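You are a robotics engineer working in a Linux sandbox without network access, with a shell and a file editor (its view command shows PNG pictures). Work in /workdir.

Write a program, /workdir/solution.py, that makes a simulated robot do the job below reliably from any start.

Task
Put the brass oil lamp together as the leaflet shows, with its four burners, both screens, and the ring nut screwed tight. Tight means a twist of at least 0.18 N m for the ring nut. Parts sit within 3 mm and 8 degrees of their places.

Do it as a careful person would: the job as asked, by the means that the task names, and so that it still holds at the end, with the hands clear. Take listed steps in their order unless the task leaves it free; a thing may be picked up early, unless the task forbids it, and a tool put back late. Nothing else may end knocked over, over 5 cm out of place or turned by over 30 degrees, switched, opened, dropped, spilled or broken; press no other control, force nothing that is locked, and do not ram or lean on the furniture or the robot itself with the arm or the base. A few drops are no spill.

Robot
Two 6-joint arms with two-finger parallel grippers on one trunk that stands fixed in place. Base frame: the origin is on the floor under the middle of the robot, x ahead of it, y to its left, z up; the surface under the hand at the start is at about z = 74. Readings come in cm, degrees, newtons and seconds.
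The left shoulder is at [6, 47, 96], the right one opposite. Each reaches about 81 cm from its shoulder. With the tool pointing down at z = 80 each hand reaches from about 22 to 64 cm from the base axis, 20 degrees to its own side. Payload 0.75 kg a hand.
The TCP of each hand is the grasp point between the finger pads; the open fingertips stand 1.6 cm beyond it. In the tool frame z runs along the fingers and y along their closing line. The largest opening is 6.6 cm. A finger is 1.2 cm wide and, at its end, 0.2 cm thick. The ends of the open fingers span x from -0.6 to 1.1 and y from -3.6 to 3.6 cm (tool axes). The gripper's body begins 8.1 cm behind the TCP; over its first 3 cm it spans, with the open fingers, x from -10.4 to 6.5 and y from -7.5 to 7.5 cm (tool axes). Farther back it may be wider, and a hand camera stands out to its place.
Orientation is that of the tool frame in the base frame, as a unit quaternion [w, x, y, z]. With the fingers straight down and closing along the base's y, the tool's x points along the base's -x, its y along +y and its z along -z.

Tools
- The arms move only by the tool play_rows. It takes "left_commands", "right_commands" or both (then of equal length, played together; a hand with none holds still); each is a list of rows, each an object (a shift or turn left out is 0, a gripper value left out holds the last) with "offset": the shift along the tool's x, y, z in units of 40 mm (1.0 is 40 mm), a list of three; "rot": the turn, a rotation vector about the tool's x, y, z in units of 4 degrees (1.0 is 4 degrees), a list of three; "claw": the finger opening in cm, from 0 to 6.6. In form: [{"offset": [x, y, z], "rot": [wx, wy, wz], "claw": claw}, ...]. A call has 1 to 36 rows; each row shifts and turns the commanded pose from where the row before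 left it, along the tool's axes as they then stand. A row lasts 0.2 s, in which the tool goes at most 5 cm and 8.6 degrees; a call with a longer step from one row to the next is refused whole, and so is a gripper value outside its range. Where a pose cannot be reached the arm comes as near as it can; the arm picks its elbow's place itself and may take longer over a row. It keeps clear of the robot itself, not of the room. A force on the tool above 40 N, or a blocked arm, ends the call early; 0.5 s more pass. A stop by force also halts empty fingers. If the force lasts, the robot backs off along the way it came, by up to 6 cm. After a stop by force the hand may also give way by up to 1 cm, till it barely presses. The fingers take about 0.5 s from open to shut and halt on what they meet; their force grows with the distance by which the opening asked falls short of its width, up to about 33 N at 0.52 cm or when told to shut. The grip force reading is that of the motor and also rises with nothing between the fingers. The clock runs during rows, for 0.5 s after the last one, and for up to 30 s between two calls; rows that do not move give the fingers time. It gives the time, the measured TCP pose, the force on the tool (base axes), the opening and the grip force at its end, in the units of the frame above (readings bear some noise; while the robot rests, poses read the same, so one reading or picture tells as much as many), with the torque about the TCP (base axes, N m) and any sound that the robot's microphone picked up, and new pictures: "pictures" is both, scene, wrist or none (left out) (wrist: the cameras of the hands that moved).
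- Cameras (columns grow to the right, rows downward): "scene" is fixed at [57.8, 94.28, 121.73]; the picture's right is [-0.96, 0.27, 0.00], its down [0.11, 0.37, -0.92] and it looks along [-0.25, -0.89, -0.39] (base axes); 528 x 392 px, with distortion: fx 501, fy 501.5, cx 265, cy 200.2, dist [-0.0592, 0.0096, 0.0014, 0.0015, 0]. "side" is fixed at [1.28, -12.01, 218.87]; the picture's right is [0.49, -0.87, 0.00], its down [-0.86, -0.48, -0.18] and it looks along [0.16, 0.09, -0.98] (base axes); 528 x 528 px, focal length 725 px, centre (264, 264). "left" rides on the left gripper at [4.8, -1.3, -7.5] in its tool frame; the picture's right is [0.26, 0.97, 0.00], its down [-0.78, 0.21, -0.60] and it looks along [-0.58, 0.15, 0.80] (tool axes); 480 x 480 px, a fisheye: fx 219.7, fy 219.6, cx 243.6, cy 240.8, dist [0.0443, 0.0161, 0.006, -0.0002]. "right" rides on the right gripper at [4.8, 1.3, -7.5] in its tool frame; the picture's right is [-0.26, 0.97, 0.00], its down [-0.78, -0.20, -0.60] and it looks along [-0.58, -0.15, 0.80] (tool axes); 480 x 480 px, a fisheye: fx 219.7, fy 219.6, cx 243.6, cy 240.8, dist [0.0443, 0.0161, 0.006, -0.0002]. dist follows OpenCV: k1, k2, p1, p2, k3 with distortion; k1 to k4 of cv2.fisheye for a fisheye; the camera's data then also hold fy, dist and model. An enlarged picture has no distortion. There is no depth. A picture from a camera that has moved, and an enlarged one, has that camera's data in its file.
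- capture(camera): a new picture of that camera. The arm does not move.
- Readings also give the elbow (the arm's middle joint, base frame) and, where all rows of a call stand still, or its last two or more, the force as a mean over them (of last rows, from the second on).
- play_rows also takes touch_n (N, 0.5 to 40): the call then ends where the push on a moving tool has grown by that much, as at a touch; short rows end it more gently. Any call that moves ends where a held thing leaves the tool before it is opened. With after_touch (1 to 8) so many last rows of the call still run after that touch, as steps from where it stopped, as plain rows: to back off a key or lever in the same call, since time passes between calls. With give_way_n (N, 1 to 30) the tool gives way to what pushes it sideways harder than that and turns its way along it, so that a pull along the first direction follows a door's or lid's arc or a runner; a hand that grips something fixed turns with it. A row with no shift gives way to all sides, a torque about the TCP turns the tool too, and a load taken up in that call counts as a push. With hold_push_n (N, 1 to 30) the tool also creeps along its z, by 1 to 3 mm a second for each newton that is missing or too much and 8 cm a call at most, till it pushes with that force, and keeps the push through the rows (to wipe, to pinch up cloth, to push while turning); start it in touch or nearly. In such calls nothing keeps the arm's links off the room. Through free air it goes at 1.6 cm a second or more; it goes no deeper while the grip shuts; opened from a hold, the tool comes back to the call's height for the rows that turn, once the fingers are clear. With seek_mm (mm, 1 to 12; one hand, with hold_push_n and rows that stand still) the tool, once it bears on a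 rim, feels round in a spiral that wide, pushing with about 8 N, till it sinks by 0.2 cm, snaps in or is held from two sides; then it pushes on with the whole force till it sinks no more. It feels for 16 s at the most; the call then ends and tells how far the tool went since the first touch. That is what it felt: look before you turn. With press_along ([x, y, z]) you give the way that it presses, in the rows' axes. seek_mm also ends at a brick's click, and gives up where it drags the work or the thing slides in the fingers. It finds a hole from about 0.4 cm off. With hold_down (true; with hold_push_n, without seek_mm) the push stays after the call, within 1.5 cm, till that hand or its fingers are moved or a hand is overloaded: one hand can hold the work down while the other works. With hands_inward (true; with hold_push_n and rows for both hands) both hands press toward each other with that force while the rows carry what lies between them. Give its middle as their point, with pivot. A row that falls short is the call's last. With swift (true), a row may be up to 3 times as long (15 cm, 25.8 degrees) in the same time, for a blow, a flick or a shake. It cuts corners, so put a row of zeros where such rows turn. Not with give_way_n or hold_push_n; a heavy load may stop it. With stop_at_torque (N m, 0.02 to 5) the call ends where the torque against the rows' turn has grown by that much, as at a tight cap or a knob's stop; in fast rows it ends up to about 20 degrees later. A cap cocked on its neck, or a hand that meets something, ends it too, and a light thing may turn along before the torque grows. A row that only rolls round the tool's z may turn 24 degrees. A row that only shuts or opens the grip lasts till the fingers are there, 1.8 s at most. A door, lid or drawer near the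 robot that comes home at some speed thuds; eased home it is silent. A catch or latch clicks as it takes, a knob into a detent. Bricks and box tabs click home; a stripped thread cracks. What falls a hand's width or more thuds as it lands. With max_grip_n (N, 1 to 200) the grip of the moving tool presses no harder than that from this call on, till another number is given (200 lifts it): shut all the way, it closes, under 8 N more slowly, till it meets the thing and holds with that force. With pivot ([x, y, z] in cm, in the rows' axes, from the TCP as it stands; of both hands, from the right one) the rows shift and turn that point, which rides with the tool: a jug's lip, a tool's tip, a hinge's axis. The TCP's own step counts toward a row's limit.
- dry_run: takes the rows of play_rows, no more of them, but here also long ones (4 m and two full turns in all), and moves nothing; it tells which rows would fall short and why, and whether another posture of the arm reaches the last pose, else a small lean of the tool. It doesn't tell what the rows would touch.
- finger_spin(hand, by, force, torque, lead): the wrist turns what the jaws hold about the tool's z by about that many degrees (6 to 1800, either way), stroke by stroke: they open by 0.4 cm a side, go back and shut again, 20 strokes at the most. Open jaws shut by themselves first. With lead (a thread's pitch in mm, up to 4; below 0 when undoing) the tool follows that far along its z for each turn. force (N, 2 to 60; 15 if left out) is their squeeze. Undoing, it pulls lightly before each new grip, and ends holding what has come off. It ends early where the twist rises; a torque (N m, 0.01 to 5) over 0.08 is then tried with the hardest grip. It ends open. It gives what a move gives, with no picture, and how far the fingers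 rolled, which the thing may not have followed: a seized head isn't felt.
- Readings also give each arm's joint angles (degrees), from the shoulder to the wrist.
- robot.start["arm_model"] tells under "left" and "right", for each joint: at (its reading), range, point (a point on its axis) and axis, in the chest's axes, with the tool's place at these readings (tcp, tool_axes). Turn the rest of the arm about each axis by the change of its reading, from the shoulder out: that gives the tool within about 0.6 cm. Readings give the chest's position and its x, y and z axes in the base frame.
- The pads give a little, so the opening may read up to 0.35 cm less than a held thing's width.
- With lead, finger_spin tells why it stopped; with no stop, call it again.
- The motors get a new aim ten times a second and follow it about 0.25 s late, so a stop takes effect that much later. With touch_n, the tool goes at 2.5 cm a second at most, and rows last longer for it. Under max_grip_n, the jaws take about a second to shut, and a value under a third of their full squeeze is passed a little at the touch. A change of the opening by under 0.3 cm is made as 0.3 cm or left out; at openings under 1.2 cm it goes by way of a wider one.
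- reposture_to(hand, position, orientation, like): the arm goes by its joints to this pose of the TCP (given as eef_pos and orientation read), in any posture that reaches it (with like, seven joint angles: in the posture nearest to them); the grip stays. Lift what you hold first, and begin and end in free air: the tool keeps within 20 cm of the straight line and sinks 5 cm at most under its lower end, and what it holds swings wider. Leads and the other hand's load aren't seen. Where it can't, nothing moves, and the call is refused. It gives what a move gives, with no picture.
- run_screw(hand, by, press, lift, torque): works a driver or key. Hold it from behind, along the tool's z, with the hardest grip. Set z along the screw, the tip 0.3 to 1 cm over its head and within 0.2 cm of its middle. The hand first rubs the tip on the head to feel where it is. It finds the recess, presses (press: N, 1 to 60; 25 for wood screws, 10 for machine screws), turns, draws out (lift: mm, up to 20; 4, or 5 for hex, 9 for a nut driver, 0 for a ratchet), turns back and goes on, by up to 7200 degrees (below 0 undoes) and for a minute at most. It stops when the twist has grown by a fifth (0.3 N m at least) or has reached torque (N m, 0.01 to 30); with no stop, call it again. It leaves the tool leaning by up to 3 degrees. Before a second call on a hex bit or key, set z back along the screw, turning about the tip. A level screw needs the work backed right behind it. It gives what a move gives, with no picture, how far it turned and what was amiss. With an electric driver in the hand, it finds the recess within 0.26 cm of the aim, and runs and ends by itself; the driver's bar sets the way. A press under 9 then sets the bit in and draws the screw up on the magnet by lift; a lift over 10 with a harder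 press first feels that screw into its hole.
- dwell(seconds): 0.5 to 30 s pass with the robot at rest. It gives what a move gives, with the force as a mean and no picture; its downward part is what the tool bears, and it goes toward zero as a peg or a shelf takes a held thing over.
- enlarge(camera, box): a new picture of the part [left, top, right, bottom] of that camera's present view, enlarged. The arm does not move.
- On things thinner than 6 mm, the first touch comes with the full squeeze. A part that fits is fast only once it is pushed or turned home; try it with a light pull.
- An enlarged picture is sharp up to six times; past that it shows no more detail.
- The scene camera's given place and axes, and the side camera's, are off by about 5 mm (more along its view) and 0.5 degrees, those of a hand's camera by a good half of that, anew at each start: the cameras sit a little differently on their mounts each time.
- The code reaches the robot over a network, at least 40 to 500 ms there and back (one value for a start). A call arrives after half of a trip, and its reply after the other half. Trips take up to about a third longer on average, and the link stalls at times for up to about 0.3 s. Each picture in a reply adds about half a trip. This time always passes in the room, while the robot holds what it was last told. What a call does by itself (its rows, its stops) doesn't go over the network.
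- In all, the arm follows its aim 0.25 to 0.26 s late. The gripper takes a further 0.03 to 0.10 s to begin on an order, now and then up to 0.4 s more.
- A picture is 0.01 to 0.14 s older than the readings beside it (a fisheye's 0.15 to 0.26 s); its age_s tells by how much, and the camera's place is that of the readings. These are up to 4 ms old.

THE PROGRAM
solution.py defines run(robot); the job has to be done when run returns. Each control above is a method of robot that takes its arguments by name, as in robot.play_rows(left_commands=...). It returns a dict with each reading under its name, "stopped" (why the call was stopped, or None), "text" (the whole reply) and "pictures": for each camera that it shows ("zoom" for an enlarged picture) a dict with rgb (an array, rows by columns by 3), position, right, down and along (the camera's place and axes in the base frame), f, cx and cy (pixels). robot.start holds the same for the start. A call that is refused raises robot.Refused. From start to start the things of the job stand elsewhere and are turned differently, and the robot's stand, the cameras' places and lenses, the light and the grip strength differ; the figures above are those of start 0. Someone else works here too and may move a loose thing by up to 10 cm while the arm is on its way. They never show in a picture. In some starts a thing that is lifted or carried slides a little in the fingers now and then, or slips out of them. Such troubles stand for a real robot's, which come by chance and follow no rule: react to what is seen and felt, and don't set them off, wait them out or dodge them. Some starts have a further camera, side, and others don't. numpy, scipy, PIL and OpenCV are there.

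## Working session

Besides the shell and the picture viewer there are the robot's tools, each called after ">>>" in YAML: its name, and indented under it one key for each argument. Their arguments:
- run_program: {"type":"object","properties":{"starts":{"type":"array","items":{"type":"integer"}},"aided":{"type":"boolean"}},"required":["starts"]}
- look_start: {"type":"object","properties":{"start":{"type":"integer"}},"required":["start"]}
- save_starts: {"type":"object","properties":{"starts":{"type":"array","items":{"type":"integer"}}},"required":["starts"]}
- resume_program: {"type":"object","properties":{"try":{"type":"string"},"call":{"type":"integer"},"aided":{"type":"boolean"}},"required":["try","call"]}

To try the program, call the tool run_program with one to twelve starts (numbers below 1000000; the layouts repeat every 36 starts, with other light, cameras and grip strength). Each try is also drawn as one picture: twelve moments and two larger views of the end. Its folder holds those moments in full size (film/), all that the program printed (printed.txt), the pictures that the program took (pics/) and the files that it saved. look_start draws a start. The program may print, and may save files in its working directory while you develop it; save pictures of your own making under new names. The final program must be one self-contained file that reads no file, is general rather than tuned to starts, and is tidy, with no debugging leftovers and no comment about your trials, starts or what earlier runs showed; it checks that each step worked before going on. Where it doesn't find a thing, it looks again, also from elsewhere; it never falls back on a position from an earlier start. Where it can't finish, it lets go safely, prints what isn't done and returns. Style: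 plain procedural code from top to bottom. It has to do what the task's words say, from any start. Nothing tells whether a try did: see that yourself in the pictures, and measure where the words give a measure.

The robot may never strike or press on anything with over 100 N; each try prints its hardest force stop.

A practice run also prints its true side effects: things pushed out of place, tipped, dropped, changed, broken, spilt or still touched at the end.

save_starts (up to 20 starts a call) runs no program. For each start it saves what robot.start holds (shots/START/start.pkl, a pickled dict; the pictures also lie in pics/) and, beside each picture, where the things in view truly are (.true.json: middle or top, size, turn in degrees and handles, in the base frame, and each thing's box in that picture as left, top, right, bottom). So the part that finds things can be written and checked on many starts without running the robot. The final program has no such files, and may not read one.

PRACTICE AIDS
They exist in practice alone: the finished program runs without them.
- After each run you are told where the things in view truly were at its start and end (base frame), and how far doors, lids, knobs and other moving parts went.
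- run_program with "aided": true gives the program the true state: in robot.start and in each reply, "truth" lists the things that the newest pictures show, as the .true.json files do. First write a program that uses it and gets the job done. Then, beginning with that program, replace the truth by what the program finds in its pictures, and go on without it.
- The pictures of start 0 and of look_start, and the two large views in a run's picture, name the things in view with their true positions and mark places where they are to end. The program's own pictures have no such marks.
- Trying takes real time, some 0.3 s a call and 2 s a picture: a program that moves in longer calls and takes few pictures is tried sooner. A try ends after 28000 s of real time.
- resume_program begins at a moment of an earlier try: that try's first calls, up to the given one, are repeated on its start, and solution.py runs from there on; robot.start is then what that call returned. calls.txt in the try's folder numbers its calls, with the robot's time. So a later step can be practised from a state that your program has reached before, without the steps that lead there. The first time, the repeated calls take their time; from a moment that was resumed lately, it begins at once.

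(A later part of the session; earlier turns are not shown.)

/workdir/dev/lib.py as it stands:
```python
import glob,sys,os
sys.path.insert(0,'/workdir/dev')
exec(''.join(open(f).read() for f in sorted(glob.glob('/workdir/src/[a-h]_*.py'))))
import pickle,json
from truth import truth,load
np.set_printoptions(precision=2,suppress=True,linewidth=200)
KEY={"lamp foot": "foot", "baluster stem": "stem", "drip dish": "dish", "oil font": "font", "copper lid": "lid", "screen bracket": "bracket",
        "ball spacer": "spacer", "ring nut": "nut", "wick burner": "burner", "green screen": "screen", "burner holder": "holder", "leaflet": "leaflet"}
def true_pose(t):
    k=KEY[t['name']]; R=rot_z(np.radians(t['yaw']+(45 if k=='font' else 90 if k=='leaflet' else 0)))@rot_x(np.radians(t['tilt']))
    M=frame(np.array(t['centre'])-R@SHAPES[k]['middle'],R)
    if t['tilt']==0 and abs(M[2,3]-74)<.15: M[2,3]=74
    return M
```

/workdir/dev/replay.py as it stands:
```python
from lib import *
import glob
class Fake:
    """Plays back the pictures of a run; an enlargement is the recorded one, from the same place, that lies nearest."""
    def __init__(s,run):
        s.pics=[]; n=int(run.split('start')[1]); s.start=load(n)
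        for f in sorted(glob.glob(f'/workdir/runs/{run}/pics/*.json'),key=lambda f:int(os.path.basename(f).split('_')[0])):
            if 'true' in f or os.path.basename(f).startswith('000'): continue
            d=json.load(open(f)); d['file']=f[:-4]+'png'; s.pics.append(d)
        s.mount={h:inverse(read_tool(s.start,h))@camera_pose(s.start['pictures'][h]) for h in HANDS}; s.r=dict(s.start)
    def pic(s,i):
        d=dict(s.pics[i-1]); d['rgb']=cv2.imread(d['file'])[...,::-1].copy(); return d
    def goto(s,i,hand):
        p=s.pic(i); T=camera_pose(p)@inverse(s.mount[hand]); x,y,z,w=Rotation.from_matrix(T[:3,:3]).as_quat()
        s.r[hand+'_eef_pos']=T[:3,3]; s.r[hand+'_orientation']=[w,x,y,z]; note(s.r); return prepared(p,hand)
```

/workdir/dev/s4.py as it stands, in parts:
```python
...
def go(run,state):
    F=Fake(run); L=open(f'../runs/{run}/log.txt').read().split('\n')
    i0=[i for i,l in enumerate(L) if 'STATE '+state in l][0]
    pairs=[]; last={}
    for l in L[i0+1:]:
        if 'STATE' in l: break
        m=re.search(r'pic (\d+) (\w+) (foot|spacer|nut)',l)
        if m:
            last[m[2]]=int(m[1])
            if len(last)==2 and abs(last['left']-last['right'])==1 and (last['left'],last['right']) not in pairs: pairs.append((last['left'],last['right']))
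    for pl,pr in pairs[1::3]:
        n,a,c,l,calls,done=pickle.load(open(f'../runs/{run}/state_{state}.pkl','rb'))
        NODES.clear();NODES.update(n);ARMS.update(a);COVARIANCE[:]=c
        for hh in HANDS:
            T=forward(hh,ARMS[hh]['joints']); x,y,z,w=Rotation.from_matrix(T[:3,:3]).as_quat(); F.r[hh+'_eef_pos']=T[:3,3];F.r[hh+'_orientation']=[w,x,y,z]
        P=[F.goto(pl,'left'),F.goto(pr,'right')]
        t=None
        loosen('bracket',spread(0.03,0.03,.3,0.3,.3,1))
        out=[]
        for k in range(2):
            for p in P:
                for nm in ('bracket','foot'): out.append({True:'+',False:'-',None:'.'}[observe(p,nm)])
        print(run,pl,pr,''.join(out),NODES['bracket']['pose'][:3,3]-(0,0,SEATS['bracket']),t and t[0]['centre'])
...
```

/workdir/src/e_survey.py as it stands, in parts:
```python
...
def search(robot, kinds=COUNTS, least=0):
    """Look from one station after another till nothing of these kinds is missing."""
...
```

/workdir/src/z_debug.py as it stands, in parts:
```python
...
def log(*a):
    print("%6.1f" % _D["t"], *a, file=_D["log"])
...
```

View /workdir/dev/g.png

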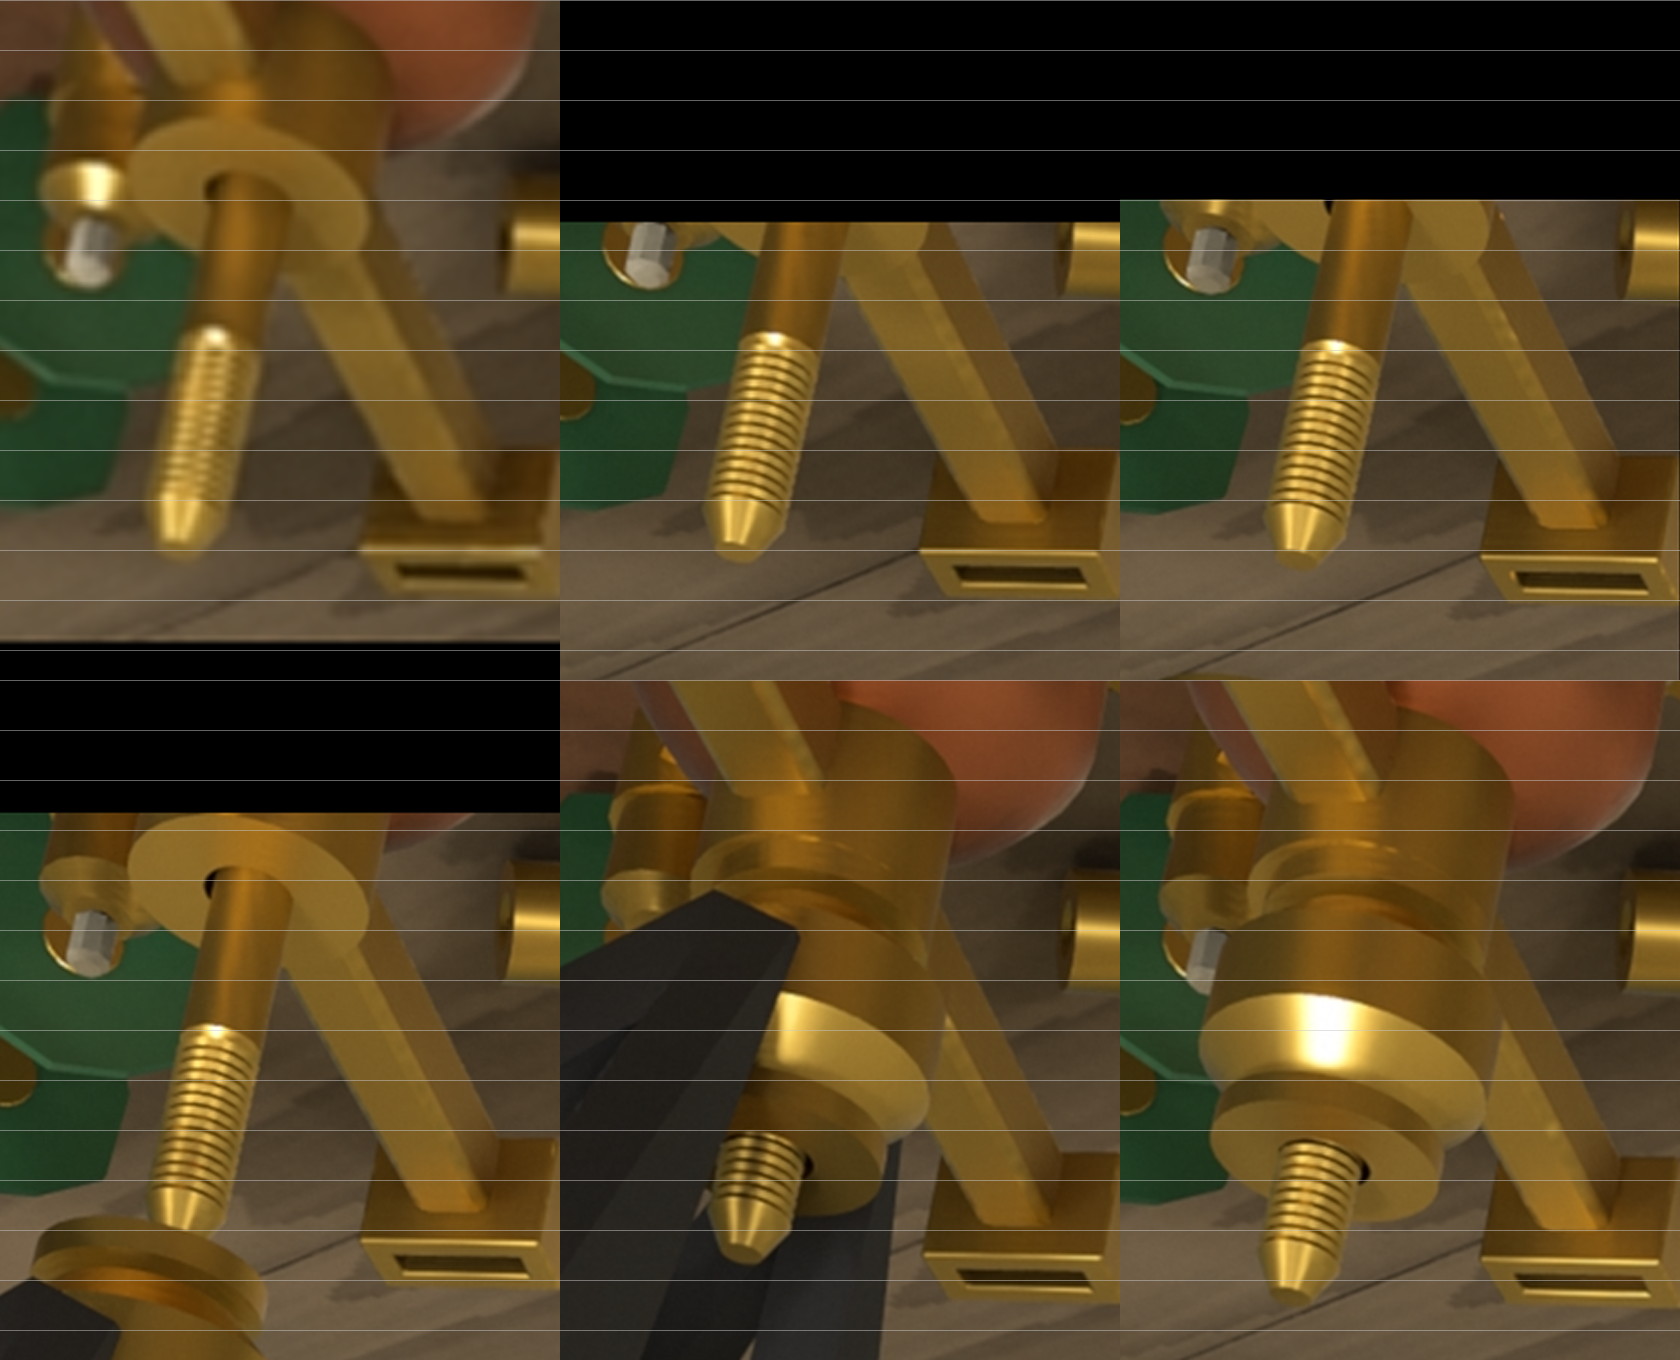

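```bash
cd /workdir; sed -n '1728,1869p' runs/022_start6/log.txt | grep -v "fit f.* \(foot\|nut\): e0.[6-9].*[0-9]$" | grep -v "> foot" | cut -c1-160 | tail -62
```

```text
1092.5      -> nut at [37.68  6.87 96.93] moved [-0.    0.01  0.  ] [ 0.06  0.02 -0.11] true [37.6, 6.9, 99.6] yaw -167.0 tilt 0 err [ 0.07 -0.02  0.34]
1092.5      -> nut at [37.69  6.85 96.93] moved [ 0.01 -0.03 -0.01] [-0.1  -0.05  0.22] true [37.6, 6.9, 99.5] yaw -166.0 tilt 0 err [ 0.07 -0.05  0.44]
1095.0   move right call 780 [ 38.52   5.93 100.4 ] az 113 tilt 75 miss [-0.04 -0.01  0.05] 0.3 F [0.4, 1.2, 2.5] w 4.06
1095.0      -> nut at [37.89  6.82 95.89] moved [-0.    0.01  0.  ] [ 0.1   0.01 -0.09] true [37.9, 6.8, 98.5] yaw -167.0 tilt 0 err [-0.01  0.    0.4 ]
1095.0      -> nut at [37.9   6.8  95.88] moved [ 0.01 -0.03 -0.01] [-0.13 -0.02  0.12] true [37.9, 6.8, 98.5] yaw -167.0 tilt 0 err [-0.01 -0.02  0.39]
1097.1   move right call 783 [38.51  5.89 99.96] az 113 tilt 75 miss [-0.06 -0.05 -0.  ] 0.2 F [2.4, 2.4, 2.8] w 4.06
1097.1      -> nut at [37.89  6.75 95.43] moved [0.   0.01 0.01] [ 0.1   0.02 -0.09] true [37.9, 6.7, 98.0] yaw -167.0 tilt 0 err [-0.01  0.04  0.44]
1097.1   fit f593 pic 409 left foot: none
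1097.1      -> nut at [37.89  6.73 95.41] moved [ 0.   -0.02 -0.02] [-0.11  0.01  0.13] true [37.9, 6.7, 97.9] yaw -167.0 tilt 0 err [-0.01  0.03  0.52]
1097.1   off nut [-0.06 -0.05  1.06] [ 0.   0.1 -0.1]
1099.8   move right call 786 [38.56  5.99 99.37] az 113 tilt 75 miss [-0.01  0.05  0.36] 0.3 F [-2.7, -1.9, 6.2] w 4.06
1099.8   fit f595 pic 410 right foot: none
1099.8      -> nut at [37.93  6.86 94.82] moved [-0.    0.01  0.  ] [ 0.01 -0.02 -0.04] true [37.9, 6.8, 97.5] yaw -167.0 tilt 0 err [0.03 0.05 0.32]
1099.8   fit f597 pic 411 left foot: none
1099.8      -> nut at [37.96  6.83 94.86] moved [ 0.03 -0.03  0.05] [-0.09 -0.    0.15] true [37.9, 6.8, 97.5] yaw -167.0 tilt 0 err [0.06 0.03 0.37]
1099.8   off nut [0.01 0.05 0.51] [ 0.07  0.14 -0.09]
1101.9   move right call 789 [38.58  5.97 99.4 ] az 113 tilt 75 miss [0.02 0.04 0.51] 0.3 F [-5.8, -6.4, 5.8] w 4.06
1101.9   fit f599 pic 412 right foot: none
1101.9      -> nut at [37.96  6.85 94.85] moved [-0.  0. -0.] [-0.01 -0.02 -0.03] true [37.9, 6.8, 97.5] yaw -167.0 tilt 0 err [0.06 0.04 0.35]
1101.9   fit f601 pic 413 left foot: none
1101.9      -> nut at [37.96  6.85 94.86] moved [0.   0.   0.02] [-0.14  0.01  0.14] true [37.9, 6.8, 97.5] yaw -167.0 tilt 0 err [0.06 0.05 0.37]
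1101.9   off nut [0.02 0.07 0.51] [0.11 0.11 0.05]
1101.9   off nut [0.02 0.07 0.51] [0.11 0.11 0.05]
1104.7   move right call 792 [ 38.57   5.92 100.84] az 113 tilt 75 miss [-0.02 -0.06 -0.25] 0.4 F [-1.6, 0.6, -7.2] w 4.06
1104.7 > check_lamp left
1104.7   fit f603 pic 414 left foot: e0.59 f0.78 s1.9 n61
1104.7      -> nut at [37.96  6.77 96.17] moved [-0.01  0.01 -0.  ] [ 0.34  0.09 -0.19] true [37.9, 6.8, 99.0] yaw -167.0 tilt 1 err [ 0.06 -0.04  0.18]
1104.7   fit f606 pic 416 left foot: e0.37 f0.83 s0.9 n37 BAD
1104.7      -> nut at [37.99  6.83 96.21] moved [0.03 0.06 0.04] [ 0.31  0.06 -0.18] true [37.9, 6.8, 99.0] yaw -167.0 tilt 1 err [0.09 0.   0.21]
1107.2   move right call 796 [ 38.55   6.28 100.88] az 113 tilt 74 miss [-0.03 -0.06 -0.12] 0.3 F [-13.3, -13.6, -1.2] w 4.06
1107.2      -> nut at [37.89  7.13 96.29] moved [-0.01  0.   -0.01] [ 0.12  0.04 -0.09] true [37.8, 7.1, 99.1] yaw -167.0 tilt 0 err [0.1  0.03 0.2 ]
1107.2   fit f610 pic 418 left foot: e0.36 f0.80 s0.5 n37 BAD
1107.2      -> nut at [37.89  7.15 96.29] moved [-0.    0.01  0.  ] [ 0.11  0.03 -0.07] true [37.8, 7.1, 99.1] yaw -167.0 tilt 0 err [0.1  0.04 0.2 ]
1109.4   move right call 799 [ 38.65   6.32 100.31] az 113 tilt 74 miss [ 0.06 -0.04 -0.07] 0.2 F [-14.5, -11.8, -0.8] w 4.06
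1109.4      -> nut at [38.04  7.14 95.64] moved [-0.  0. -0.] [ 0.1   0.02 -0.08] true [38.0, 7.2, 98.6] yaw -167.0 tilt 0 err [ 0.04 -0.05  0.05]
1109.4   fit f614 pic 420 left foot: e0.44 f0.99 s0.1 n16
1109.4      -> nut at [38.05  7.18 95.66] moved [0.01 0.04 0.02] [-0.05  0.01 -0.01] true [38.0, 7.2, 98.6] yaw -167.0 tilt 0 err [ 0.05 -0.02  0.07]
1111.5   move right call 802 [ 38.61   6.38 100.11] az 113 tilt 74 miss [0.02 0.03 0.13] 0.3 F [3.5, 2.5, 3.4] w 4.06
1111.5      -> nut at [38.01  7.25 95.51] moved [-0.01 -0.   -0.01] [ 0.13  0.02 -0.09] true [37.9, 7.2, 98.5] yaw -167.0 tilt 0 err [0.09 0.04 0.02]
1111.5   fit f618 pic 422 left foot: none
1111.5      -> nut at [38.01  7.24 95.53] moved [ 0.   -0.02  0.02] [-0.06  0.04  0.05] true [37.9, 7.2, 98.4] yaw -167.0 tilt 0 err [0.1  0.02 0.13]
1111.5   off nut [0.05 0.02 1.17] [ 0.22 -0.2  -0.1 ]
1114.1   move right call 805 [38.59  6.42 99.55] az 113 tilt 74 miss [0.   0.05 0.52] 0.5 F [3.7, 1.4, 5.4] w 4.06
1114.1      -> nut at [37.97  7.3  94.98] moved [ 0.   -0.01 -0.01] [-0.28 -0.1   0.1 ] true [37.9, 7.2, 97.9] yaw -166.0 tilt 1 err [0.06 0.09 0.09]
1114.1   fit f622 pic 424 left foot: none
1114.1      -> nut at [37.98  7.24 94.97] moved [ 0.01 -0.06 -0.01] [-0.53 -0.09  0.35] true [37.9, 7.2, 97.9] yaw -166.0 tilt 1 err [0.06 0.06 0.08]
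1114.1   off nut [0.01 0.02 0.62] [-0.31 -0.28  0.34]
1116.6   move right call 808 [38.55  6.41 99.19] az 113 tilt 75 miss [-0.04  0.06  0.28] 0.3 F [1.9, 0.1, 5.1] w 4.02
1116.6   fit f624 pic 425 right foot: none
1116.6      -> nut at [37.92  7.28 94.65] moved [ 0.01 -0.02  0.01] [-0.08  0.03  0.02] true [37.9, 7.1, 97.6] yaw -165.0 tilt 6 err [0.03 0.18 0.06]
1116.6   fit f626 pic 426 left foot: none
1116.6   fit f627 pic 426 left nut: e0.24 f0.68 s2.2 n205 BAD
1116.6   off nut [-0.05  0.06  0.3 ] [ 0.15  0.27 -0.05]
1116.6 > let_go right nut
1119.4   jaws right 5.23 -> 5.23 0.0 [-0.3, -0.9, -0.5]
1121.7   move right call 812 [ 39.95   2.86 100.35] az 113 tilt 75 miss [-0.1   0.    0.13] 0.1 F [13.7, 11.3, -2.4] w 5.23
1121.7 > confirm nut
1121.7   fit f628 pic 427 left nut: e0.47 f0.87 s5.5 n224 BAD
1121.7      -> nut at [37.95  7.11 94.48] moved [-0.02 -0.11  0.12] [1.69 0.47 0.33] true [37.9, 6.8, 97.5] yaw -166.0 tilt 0 err [ 0.07  0.22 -0.02]
1121.7   off nut [-0.01 -0.05  0.12] [1.69 0.47 0.32]
1121.7 STATE 25tightening call 814
1121.7 == work_on tightening cpu 211
```

```bash
cd /workdir; grep -A1 "> check_lamp" runs/022_start6/log.txt | grep fit | cut -c1-80; cd dev; python - <<'E'
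from replay import *
import re
F=Fake('022_start6'); L=open('../runs/022_start6/log.txt').read().split('\n')
ids=[int(re.search(r'pic (\d+)',L[i+1])[1]) for i,l in enumerate(L) if '> check_lamp' in l]
ims=[]
for i in ids[:2]+ids[7:13]:
    im=F.pic(i)['rgb'][:240,100:400,::-1]; im=cv2.resize(im,None,fx=1.6,fy=1.6,interpolation=cv2.INTER_CUBIC); cv2.putText(im,str(i),(4,20),0,.6,(0,255,255)); ims.append(im)
cv2.imwrite('g.png',np.vstack([np.hstack(ims[:4]),np.hstack(ims[4:8])]))
E
```

```text
 174.4   fit f068 pic 72 right foot: e0.80 f0.99 s0.5 n206
 243.4   fit f117 pic 101 right foot: e0.81 f0.99 s1.0 n237
 392.6   fit f181 pic 154 right foot: e0.76 f0.95 s0.7 n217
 462.5   fit f237 pic 186 left foot: e0.78 f0.99 s0.5 n174
 514.4   fit f269 pic 206 right foot: e0.78 f0.96 s0.7 n192
 570.8   fit f301 pic 226 left foot: e0.79 f0.97 s0.4 n264
 631.9   fit f345 pic 252 right foot: e0.74 f0.86 s0.5 n103
 683.6   fit f377 pic 272 right foot: e0.75 f0.96 s0.6 n192
 771.8   fit f417 pic 296 left foot: e0.78 f0.98 s0.7 n149
 840.2   fit f465 pic 324 left foot: e0.71 f0.98 s1.6 n160
 911.5   fit f525 pic 358 right foot: e0.74 f0.96 s0.7 n163
1089.3   fit f578 pic 401 left foot: e0.72 f0.88 s2.8 n75
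1104.7   fit f603 pic 414 left foot: e0.59 f0.78 s1.9 n61
1358.2   fit f665 pic 464 left foot: e0.72 f0.99 s0.7 n106
1415.5   fit f709 pic 490 left foot: e0.79 f1.00 s0.6 n178
1443.9   fit f754 pic 513 left foot: e0.79 f1.00 s0.7 n180
1460.9   fit f779 pic 526 left foot: e0.80 f1.00 s0.6 n93
1474.3   fit f800 pic 537 left foot: e0.79 f1.00 s0.4 n92
```

View /workdir/dev/g.png

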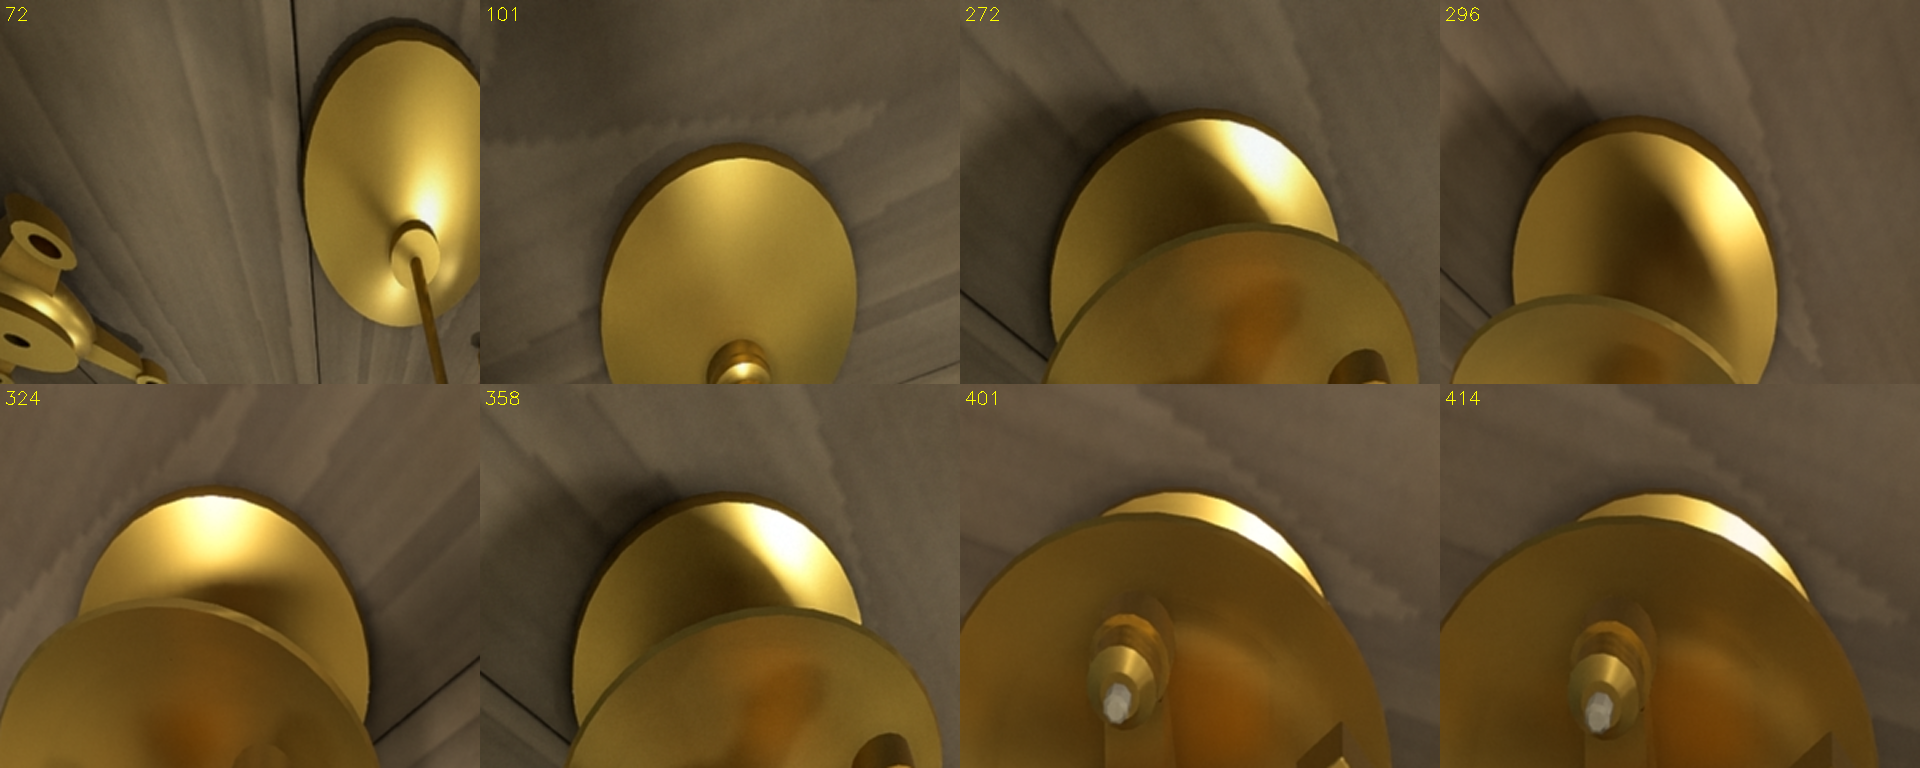

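```bash
cd /workdir; f=runs/022_start6/log.txt; sed -n '1622,1636p;1652,1667p' $f | cut -c1-165; echo ....; f=runs/022_start7/log.txt; sed -n '914,929p;1236,1261p' $f | cut -c1-165
```

```text
 949.2      -> nut at [53.42 -9.91 75.46] moved [-0.02 -0.01  0.01] [-0.08  0.05  0.02] true [55.8, -8.3, 74.9] yaw 122.0 tilt 101 err [ 0.11 -0.02 -0.04]
 951.1   move right call 690 [56.69 -7.83 76.8 ] az 58 tilt 15 miss [-0.   -0.05 -0.05] 0.2 F [-10.5, -7.0, 3.1] w 6.2
 951.1   fit f558 pic 377 right nut: e0.78 f0.95 s0.6 n308
 951.1      -> nut at [53.43 -9.91 75.46] moved [ 0.01 -0.01  0.  ] [ 0.02 -0.02  0.05] true [55.8, -8.3, 74.9] yaw 122.0 tilt 101 err [ 0.12 -0.03 -0.04]
 952.8   move right call 692 [56.76 -7.78 76.23] az 57 tilt 15 miss [ 0.05  0.   -0.03] 0.2 F [-2.4, -3.3, 3.0] w 6.2
 953.9   move right call 693 [56.8  -7.73 76.08] az 57 tilt 15 miss [0.09 0.05 0.18] 0.4 F [5.1, 3.6, 3.6] w 6.2
 955.1   move right call 694 [56.63 -7.83 76.99] az 57 tilt 15 miss [-0.07 -0.05  0.14] 0.5 F [-3.5, -3.0, -4.9] w 6.2
 956.4   move right call 695 [56.46 -7.93 75.8 ] az 58 tilt 14 miss [-0.24 -0.15 -0.45] 1.0 F [-14.8, -11.3, 7.8] w 6.16
 957.5   move right call 696 [56.84 -7.64 76.07] az 57 tilt 16 miss [0.14 0.14 0.17] 0.6 F [24.1, 16.4, -5.7] w 6.2
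 958.8   move right call 697 [56.82 -7.77 76.87] az 57 tilt 15 miss [0.11 0.01 0.02] 0.4 F [22.3, 16.2, -5.9] w 6.2
 960.0   move right call 698 [56.68 -7.94 76.37] az 57 tilt 15 miss [-0.03 -0.16  0.12] 0.2 F [-4.4, -3.2, 3.4] w 6.2
 961.1   move right call 699 [56.52 -8.02 75.81] az 58 tilt 14 miss [-0.19 -0.24 -0.09] 0.7 F [-20.4, -16.1, 7.7] w 6.2
 962.6   move right call 700 [56.49 -7.63 76.9 ] az 58 tilt 15 miss [-0.22  0.15  0.05] 0.4 F [-4.0, -3.8, -4.6] w 6.2
 963.9   jaws right 0 -> 0.0 25.7 [6.4, 4.7, -4.8]
 963.9 < grasp TROUBLE the grip on the nut is amiss
 976.9      -> nut at [ 53.8  -10.24  75.47] moved [ 0.36 -0.33  0.01] [-0.06  0.02 -2.77] true [56.3, -8.8, 74.9] yaw 119.0 tilt 101 err [ 0.06  0.02 -0.03]
 979.2   move right call 709 [56.83 -8.59 79.42] az 57 tilt 19 miss [-0.28 -0.23 -0.95] 1.5 F [-6.4, -4.8, 2.2] w 6.2
 980.6   move right call 710 [57.11 -8.43 78.07] az 55 tilt 20 miss [-0.   -0.07 -0.3 ] 0.4 F [6.7, 5.2, 2.1] w 6.2
 980.6   fit f560 pic 379 right nut: e0.79 f0.95 s0.2 n282
 980.6      -> nut at [ 53.79 -10.24  75.47] moved [-0.01 -0.    0.  ] [ 0.02  0.02 -0.02] true [56.3, -8.8, 74.9] yaw 119.0 tilt 101 err [ 0.05  0.02 -0.03]
 982.5   move right call 712 [57.22 -8.33 77.27] az 54 tilt 20 miss [0.12 0.03 0.4 ] 0.4 F [3.8, 2.3, 3.6] w 6.2
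 982.5   fit f561 pic 380 right nut: e0.78 f0.93 s0.7 n287
 982.5      -> nut at [ 53.8  -10.25  75.48] moved [ 0.01 -0.    0.  ] [-0.   -0.01  0.01] true [56.3, -8.8, 74.9] yaw 119.0 tilt 101 err [ 0.06  0.01 -0.02]
 984.1   move right call 714 [57.15 -8.28 76.41] az 54 tilt 20 miss [0.03 0.08 0.14] 0.3 F [-18.7, -13.3, 4.0] w 6.2
 985.4   move right call 715 [57.22 -8.21 76.18] az 54 tilt 20 miss [0.1  0.15 0.27] 0.6 F [-4.5, -3.7, 4.2] w 6.2
 986.7   move right call 716 [57.28 -8.24 77.02] az 55 tilt 20 miss [0.16 0.12 0.16] 0.6 F [12.1, 8.6, -6.1] w 6.2
 988.0   move right call 717 [57.02 -8.51 75.85] az 55 tilt 19 miss [-0.09 -0.15 -0.42] 0.6 F [4.6, 2.5, 6.0] w 6.2
 989.0   move right call 718 [57.01 -8.49 75.86] az 55 tilt 20 miss [-0.1  -0.13 -0.06] 0.5 F [7.8, 5.2, -3.5] w 6.2
 990.6   jaws right 0 -> 3.98 33.0 [9.2, 6.2, 0.1]
 992.9 STOPPED stopped in row 6 (right hand): the held thing left the tool; the commanded pose is now the measured one
 992.9   move right call 720 [57.07 -8.27 79.12] az 54 tilt 20 miss [ 0.14  0.18 -0.76] 0.6 F [-4.9, -2.9, -0.7] w 0.0
....
 485.1      -> burner 2 at [ 49.3  -45.79  74.  ] moved [-0.02 -0.   -0.  ] [ 0.    0.01 -0.  ] true [50.4, -45.6, 75.6] yaw -43.0 tilt 0 err [-1.1  -0.19 -0.  ]
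 486.7   move right call 402 [ 49.52 -45.8   78.24] az -1 tilt 10 miss [ 0.03 -0.01  0.09] 0.4 F [2.1, -0.6, 3.9] w 3.56
 486.7   fit f350 pic 228 right burner 2: e0.64 f0.65 s0.5 n227
 486.7      -> burner 2 at [ 49.31 -45.79  74.  ] moved [ 0.01 -0.   -0.  ] [ 0.  0. -0.] true [50.4, -45.6, 75.6] yaw -43.0 tilt 0 err [-1.09 -0.19 -0.  ]
 488.1   move right call 404 [ 49.51 -45.73  77.54] az 1 tilt 10 miss [ 0.02  0.06 -0.  ] 0.2 F [-9.3, 0.0, 3.4] w 3.56
 489.1   move right call 405 [ 49.61 -45.82  77.16] az -0 tilt 10 miss [ 0.12 -0.02 -0.04] 0.3 F [-6.2, 0.2, 4.5] w 3.56
 490.1   jaws right 0 -> 1.45 26.2 [-1.3, 0.7, 4.2]
 492.5   move right call 407 [ 49.68 -46.06  81.07] az -2 tilt 10 miss [-0.01 -0.15 -0.08] 0.3 F [-0.6, 0.2, -7.7] w 1.45
 492.5   fit f351 pic 229 right burner 2: e0.63 f0.64 s0.3 n176
 492.5      -> burner 2 at [ 49.33 -46.07  77.91] moved [ 0.03  0.01 -0.01] [ 0.04  0.19 -0.01] true [50.4, -45.8, 79.5] yaw -43.0 tilt 0 err [-1.06 -0.26  0.01]
 498.0   move right call 409 [ 37.71 -10.48  92.57] az 74 tilt 10 miss [-0.1  -0.04 -0.21] 0.4 F [-7.1, -7.8, -1.1] w 1.45
 498.0   fit f352 pic 230 right burner 2: e0.29 f0.72 s1.4 n200 BAD
 498.0   fit f353 pic 231 right burner 2: e0.12 f0.47 s9.1 n188 BAD
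 498.0   fit f354 pic 232 right burner 2: e0.09 f0.09 s7.8 n197 BAD
 498.0   fit f355 pic 233 right burner 2: e0.12 f0.14 s4.1 n214 BAD
 498.0 < move TROUBLE the burner 2 has slipped
 655.6      -> lid at [34.35 -6.15 94.5 ] moved [ 0.02 -0.05 -0.08] [0.66 0.4  0.  ] true [34.8, -6.1, 95.7] yaw -134.0 tilt 7 err [-0.43 -0.08 -0.3 ]
 655.6   off lid [-0.11 -0.13  6.82] [ 2.25  1.26 -0.17]
 657.5   move left call 539 [34.27 -6.06 96.55] az -59 tilt 24 miss [-0.15 -0.05  0.69] 1.0 F [8.1, -17.0, 4.6] w 4.65
 657.5   fit f459 pic 297 left foot: e0.47 f1.00 s0.5 n63
 657.5      -> foot at [34.45 -6.06 74.02] moved [-0.01 -0.01  0.  ] [ 0.  0. -0.] true [35.3, -5.2, 84.5] yaw 164.0 tilt 0 err [-0.85 -0.83  0.07]
 657.5   fit f460 pic 297 left lid: e0.28 f0.35 s1.4 n302 BAD
 657.5   fit f461 pic 298 right foot: e0.79 f0.94 s1.4 n116
 657.5      -> foot at [34.44 -6.05 74.02] moved [-0.01  0.01 -0.  ] [-0. -0. -0.] true [35.3, -5.2, 84.5] yaw 164.0 tilt 0 err [-0.86 -0.83  0.07]
 657.5   fit f462 pic 298 right lid: e0.33 f0.69 s1.6 n214 BAD
 657.5   fit f463 pic 299 left lid: e0.26 f0.33 s1.2 n337 BAD
 657.5   fit f464 pic 300 left lid: e0.52 f0.52 s3.0 n295 BAD
 657.5   fit f465 pic 301 left lid: e0.57 f0.77 s1.3 n199
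 657.5      -> lid at [34.27 -5.96 94.17] moved [-0.04  0.15 -0.2 ] [13.42  6.63  0.04] true [34.8, -6.0, 95.6] yaw -134.0 tilt 10 err [-0.43 -0.16 -0.56]
 657.5   off lid [-0.18  0.06  6.49] [12.54  6.16 -0.13]
 661.2   move left call 545 [34.26 -6.02 95.69] az -61 tilt 41 miss [ 0.13 -0.42  2.58] 2.9 F [4.1, -9.0, 8.2] w 4.65
 661.2   fit f466 pic 302 left foot: e0.48 f0.95 s3.2 n83 BAD
 661.2   fit f467 pic 302 left lid: e0.25 f0.29 s0.8 n298 BAD
 661.2   fit f468 pic 303 right foot: e0.80 f0.94 s2.0 n112
 661.2      -> foot at [34.43 -6.05 74.02] moved [-0.01  0.01 -0.  ] [-0. -0.  0.] true [35.3, -5.2, 84.3] yaw 164.0 tilt 0 err [-0.87 -0.82  0.27]
 661.2   fit f469 pic 303 right lid: e0.41 f0.58 s4.3 n217 BAD
 661.2   fit f470 pic 304 left lid: e0.27 f0.26 s2.1 n303 BAD
 661.2   fit f471 pic 305 left lid: e0.28 f0.24 s0.9 n274 BAD
 661.2   fit f472 pic 306 left lid: e0.31 f0.32 s0.6 n188 BAD
 661.2   fit f473 pic 307 left lid: e0.69 f0.54 s0.8 n115 BAD
 661.2 < insert TROUBLE the lid has slipped
 661.2 < move TROUBLE the lid has slipped
```

```bash
cd /workdir; f=runs/022_start7/log.txt; sed -n '1397,1404p;1537,1575p' $f | cut -c1-165; echo ....; sed -n '628,649p' runs/022_start8/log.txt | cut -c1-165; echo ...; sed -n '2124,2475p' runs/022_start6/log.txt | grep "off \|check_lamp\|BAD" | cut -c1-100
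```

```text
 742.5   move right call 611 [ 60.9  -32.84  83.16] az -45 tilt 10 miss [-0.06  0.05  0.  ] 0.4 F [-17.9, -5.3, 0.4] w 4.36
 742.5   fit f520 pic 338 right bracket: e0.80 f0.95 s0.8 n181
 742.5      -> bracket at [ 60.93 -32.55  74.  ] moved [0.15 0.18 0.  ] [-0.   -0.   -0.04] true [61.8, -32.3, 74.7] yaw 133.0 tilt 0 err [-0.87 -0.25  0.05]
 744.8   move right call 613 [ 61.06 -32.69  80.61] az -50 tilt 10 miss [-0.01 -0.   -0.04] 0.5 F [-15.8, -5.1, 2.6] w 4.36
 746.3   move right call 614 [ 61.32 -32.55  78.79] az -45 tilt 10 miss [0.25 0.14 0.13] 0.5 F [3.0, -0.1, 4.3] w 4.36
 746.3   fit f521 pic 339 right bracket: e0.07 f0.00 s0.1 n328 BAD
 746.3 < grasp TROUBLE the bracket is not between the fingers
 746.3 < move TROUBLE the bracket is not between the fingers
 824.9   move right call 676 [ 39.99 -44.26  83.64] az 1 tilt 5 miss [-0.04 -0.02  0.01] 0.2 F [1.5, 0.0, 5.1] w 4.75
 824.9   fit f563 pic 372 right spacer: e0.79 f0.94 s0.8 n209
 824.9      -> spacer at [ 39.61 -44.12  74.  ] moved [-0.18  0.12  0.  ] [ 0.    0.01 -0.  ] true [40.7, -43.9, 75.4] yaw 6.0 tilt 0 err [-1.09 -0.22 -0.05]
 826.9   move right call 678 [ 39.97 -44.11  81.04] az 1 tilt 5 miss [ 0.07  0.   -0.05] 0.1 F [2.9, -0.4, 4.9] w 4.75
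 828.5   move right call 679 [ 39.92 -44.06  78.99] az 2 tilt 5 miss [ 0.02  0.06 -0.1 ] 0.3 F [2.5, -0.2, 4.7] w 4.75
 828.5   fit f564 pic 373 right spacer: e0.78 f0.94 s0.6 n243
 828.5      -> spacer at [ 39.59 -44.11  74.  ] moved [-0.02  0.    0.  ] [ 0.  0. -0.] true [40.7, -43.9, 75.4] yaw 6.0 tilt 0 err [-1.11 -0.21 -0.05]
 830.1   move right call 681 [ 39.93 -44.15  77.71] az -3 tilt 5 miss [ 0.04 -0.04  0.12] 0.4 F [2.0, 0.3, 4.9] w 4.75
 830.1   fit f565 pic 374 right spacer: e0.78 f0.94 s0.5 n261
 830.1      -> spacer at [ 39.58 -44.11  74.  ] moved [-0.01  0.    0.  ] [ 0.  0. -0.] true [40.7, -43.9, 75.4] yaw 6.0 tilt 0 err [-1.12 -0.21 -0.05]
 831.5   move right call 683 [ 39.94 -44.14  76.97] az -1 tilt 5 miss [ 0.06 -0.03 -0.02] 0.1 F [1.8, 0.2, 4.3] w 4.75
 832.6   move right call 684 [ 39.88 -44.13  76.66] az -1 tilt 5 miss [ 0.   -0.02  0.03] 0.2 F [3.2, 0.9, 4.6] w 4.75
 833.6   jaws right 0 -> 2.71 26.3 [-0.1, 1.1, 6.6]
 836.0   move right call 686 [ 39.97 -44.21  80.48] az -1 tilt 5 miss [ 0.12 -0.02 -0.16] 0.4 F [0.8, 1.0, -9.2] w 2.71
 836.0   fit f566 pic 375 right spacer: e0.73 f0.96 s0.3 n228
 836.0      -> spacer at [ 39.7  -44.2   77.88] moved [-0.    0.01  0.01] [ 0.09 -0.01 -0.  ] true [40.8, -44.0, 79.1] yaw 6.0 tilt 0 err [-1.09 -0.2   0.13]
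 842.2   move right call 688 [ 34.54  -5.17 100.65] az 91 tilt 5 miss [-0.06  0.01 -0.11] 0.2 F [-9.8, -13.3, -7.5] w 2.71
 842.2   fit f567 pic 376 right spacer: e0.69 f0.97 s0.3 n256
 842.2      -> spacer at [34.54 -5.44 98.04] moved [-0.    0.   -0.01] [-0.03  0.09 -0.  ] true [35.2, -5.1, 99.3] yaw 97.0 tilt 1 err [-0.66 -0.33  0.09]
 842.2 > insert right spacer
 842.2 > watch left
 842.2 < watch TROUBLE there is no free way for the left arm
 842.2 < insert TROUBLE there is no free way for the left arm
 842.2 < move TROUBLE there is no free way for the left arm
 842.2 == TROUBLE there is no free way for the left arm
 842.2 > free_hand right
 844.3   move right call 690 [ 34.48  -5.11 101.17] az 91 tilt 5 miss [-0.07  0.06  0.02] 0.2 F [-10.0, -14.4, -7.2] w 2.71
 844.3 > take_command right
 850.5   move right call 692 [ 39.65 -31.41  80.57] az 20 tilt 5 miss [ 0.02  0.   -0.04] 0.1 F [1.4, 1.5, 4.1] w 2.71
 850.5 > set_down right spacer
 852.4   move right call 693 [ 39.64 -31.48  78.71] az 17 tilt 5 miss [ 0.01 -0.07  0.1 ] 0.2 F [2.5, 0.9, 3.8] w 2.71
 854.2   move right call 694 [ 39.55 -31.41  77.28] az 18 tilt 5 miss [-0.09  0.   -0.13] 0.2 F [0.3, 0.1, 3.7] w 2.71
 855.6   move right call 695 [ 39.53 -31.41  76.71] az 18 tilt 5 miss [-0.1  0.   0.1] 0.3 F [-7.4, -2.7, 8.4] w 2.71
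 855.6 > let_go right spacer
 856.5   jaws right 3.78 -> 3.8 0.1 [-5.6, -3.7, 3.9]
 858.5   move right call 697 [ 39.16 -31.45  80.51] az 19 tilt 5 miss [-0.02  0.11 -0.03] 0.3 F [8.6, 3.8, -6.2] w 3.8
 858.5   fit f568 pic 377 right spacer: e0.79 f0.95 s1.1 n180
 858.5      -> spacer at [ 39.32 -31.5   74.  ] moved [-0.07 -0.    0.  ] [ 0.    0.01 -0.  ] true [40.3, -31.2, 75.4] yaw 26.0 tilt 0 err [-0.98 -0.3  -0.05]
 858.5 STATE 18spacer call 698
....
 433.1   move left call 295 [ 29.3  -14.86  84.01] az -75 tilt 25 miss [-0.13  0.05 -0.18] 0.1 F [-7.7, 17.7, 1.2] w 3.55
 433.1   fit f228 pic 164 left burner 3: e0.76 f0.84 s0.8 n202
 433.1      -> burner 3 at [ 29.48 -15.01  74.  ] moved [0.03 0.02 0.  ] [ 0.01  0.   -0.  ] true [29.4, -15.0, 75.6] yaw -86.0 tilt 0 err [ 0.09 -0.01  0.  ]
 435.3   move left call 297 [ 29.2  -14.64  81.11] az -75 tilt 24 miss [-0.25  0.27 -0.56] 0.8 F [-5.2, 12.6, 1.1] w 3.55
 436.8   move left call 298 [ 29.5  -15.23  79.94] az -75 tilt 26 miss [ 0.04 -0.33  0.27] 0.6 F [-6.1, 13.6, 2.4] w 3.55
 436.8   fit f229 pic 165 left burner 3: e0.68 f0.75 s0.8 n378
 436.8      -> burner 3 at [ 29.45 -15.    74.  ] moved [-0.03  0.01  0.  ] [ 0.  0. -0.] true [29.4, -15.0, 75.6] yaw -86.0 tilt 0 err [ 0.05 -0.    0.  ]
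 438.8   move left call 300 [ 29.44 -14.96  78.33] az -75 tilt 25 miss [ 0.01 -0.06  0.16] 0.2 F [-3.5, 5.9, 3.0] w 3.55
 438.8   fit f230 pic 166 left burner 3: e0.67 f0.78 s0.9 n202
 438.8      -> burner 3 at [ 29.45 -15.02  74.  ] moved [-0.01 -0.01  0.  ] [ 0.  0. -0.] true [29.4, -15.0, 75.6] yaw -86.0 tilt 0 err [ 0.05 -0.02  0.  ]
 440.4   move left call 302 [ 29.48 -14.73  77.41] az -75 tilt 25 miss [ 0.07  0.18 -0.16] 0.5 F [-7.9, 17.1, 2.4] w 3.55
 441.4   move left call 303 [ 29.61 -14.95  77.36] az -75 tilt 25 miss [ 0.19 -0.04  0.14] 0.4 F [1.6, 0.6, 2.5] w 3.55
 442.7   move left call 304 [ 29.41 -15.03  78.53] az -74 tilt 25 miss [-0.   -0.12  0.36] 0.4 F [5.3, -10.6, -4.8] w 3.55
 444.0   move left call 305 [ 29.27 -14.91  77.58] az -75 tilt 25 miss [-0.15  0.    0.01] 0.3 F [1.8, -3.7, 3.3] w 3.55
 445.0   move left call 306 [ 29.37 -14.82  76.9 ] az -75 tilt 25 miss [-0.05  0.09 -0.32] 0.1 F [2.6, -5.8, 1.3] w 3.55
 446.5   move left call 307 [ 29.5  -15.05  78.65] az -75 tilt 25 miss [ 0.08 -0.14  0.48] 0.5 F [-0.9, 2.9, -4.5] w 3.55
 447.9   move left call 308 [ 29.4  -14.9   77.57] az -75 tilt 25 miss [-0.02  0.01  0.  ] 0.1 F [1.2, -3.7, 3.3] w 3.55
 449.0   move left call 309 [ 29.36 -14.74  76.97] az -75 tilt 25 miss [-0.06  0.16 -0.25] 0.5 F [-7.4, 15.9, 3.1] w 3.55
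 450.5   move left call 310 [ 29.52 -15.07  78.52] az -75 tilt 26 miss [ 0.1  -0.16  0.35] 0.6 F [4.7, -12.1, -4.3] w 3.55
 451.7   jaws left 0 -> 0.47 23.6 [-1.3, 4.1, 0.4]
 451.7 < grasp TROUBLE the grip on the burner 3 is amiss
 451.7 < move TROUBLE the grip on the burner 3 is amiss
...
1415.5 > check_lamp left
1415.5   fit f712 pic 492 left bracket: e0.32 f0.76 s2.4 n179 BAD
1415.5   fit f713 pic 492 left screen 2: e0.03 f0.67 s3.2 n378 BAD
1418.9   fit f717 pic 494 left screen 2: e0.79 f0.91 s5.8 n214 BAD
1421.3   fit f721 pic 496 left screen 2: e0.78 f0.93 s6.0 n222 BAD
1423.6   fit f725 pic 498 left screen 2: e0.76 f0.93 s6.1 n229 BAD
1423.6   off screen 2 [0.06 0.11 1.73] [ 0.68 -0.12 -0.21]
1426.1   fit f729 pic 500 left screen 2: e0.78 f0.93 s5.8 n216 BAD
1428.4   fit f733 pic 502 left screen 2: e0.75 f0.92 s5.5 n238 BAD
1430.6   fit f737 pic 504 left screen 2: e0.76 f0.92 s5.2 n229 BAD
1430.6   off screen 2 [-0.05  0.14  1.7 ] [0.28 0.03 0.28]
1433.1   fit f741 pic 506 left screen 2: e0.78 f0.91 s5.1 n218 BAD
1435.4   fit f745 pic 508 left screen 2: e0.79 f0.91 s5.1 n219 BAD
1438.0   fit f749 pic 510 left screen 2: e0.75 f0.92 s5.0 n229 BAD
1438.0   off screen 2 [-0.01 -0.01  1.62] [ 0.26 -0.16  0.15]
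1441.0   fit f753 pic 512 left screen 2: e0.76 f0.91 s4.7 n240 BAD
1441.0   off screen 2 [0.17 0.35 1.55] [ 1.29 -0.67 -0.18]
1441.0   off screen 2 [0.17 0.35 1.55] [ 1.29 -0.67 -0.18]
1443.9 > check_lamp left
1451.8   off screen 2 [0.03 0.02 1.96] [ 0.   -0.05  0.02]
1454.9   fit f774 pic 523 left screen 2: e0.31 f0.90 s3.2 n206 BAD
1454.9   off screen 2 [-0.05 -0.    0.59] [ 1.12 -1.    0.15]
1457.6   fit f778 pic 525 left screen 2: e0.19 f0.81 s2.2 n202 BAD
1457.6   off screen 2 [-0.08 -0.01  0.53] [ 1.52 -1.14  0.18]
1457.6   off screen 2 [-0.08 -0.01  0.53] [ 1.52 -1.14  0.18]
1460.9 > check_lamp left
1460.9   fit f783 pic 528 left screen 2: e0.25 f0.81 s3.1 n208 BAD
1464.0   fit f787 pic 530 left screen 2: e0.25 f0.84 s3.4 n212 BAD
1466.3   fit f791 pic 532 left screen 2: e0.75 f0.94 s5.7 n244 BAD
1468.5   fit f795 pic 534 left screen 2: e0.74 f0.93 s5.5 n244 BAD
1468.5   off screen 2 [0.02 0.01 1.66] [-0.15  0.27 -0.05]
1471.4   fit f799 pic 536 left screen 2: e0.75 f0.93 s4.6 n257 BAD
1471.4   off screen 2 [0.18 0.13 1.6 ] [ 0.37 -0.27  0.04]
1471.4   off screen 2 [0.18 0.13 1.6 ] [ 0.37 -0.27  0.04]
1474.3 > check_lamp left
1481.9   off screen 2 [-0.02  0.05  1.53] [0.07 0.1  0.03]
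1489.3   off screen 2 [-0.11  0.14  1.45] [0.11 0.15 0.29]
1496.7   off screen 2 [-0.02 -0.    1.02] [-0.11  0.06  0.19]
1499.2   off screen 2 [-0.03 -0.02  0.56] [0.02 0.02 0.08]
1501.6   off screen 2 [-0.06 -0.02  0.11] [ 0.14  0.22 -0.19]
1506.7   off screen 2 [-0.01 -0.02 -0.02] [ 0.48 -0.41 -0.05]
```

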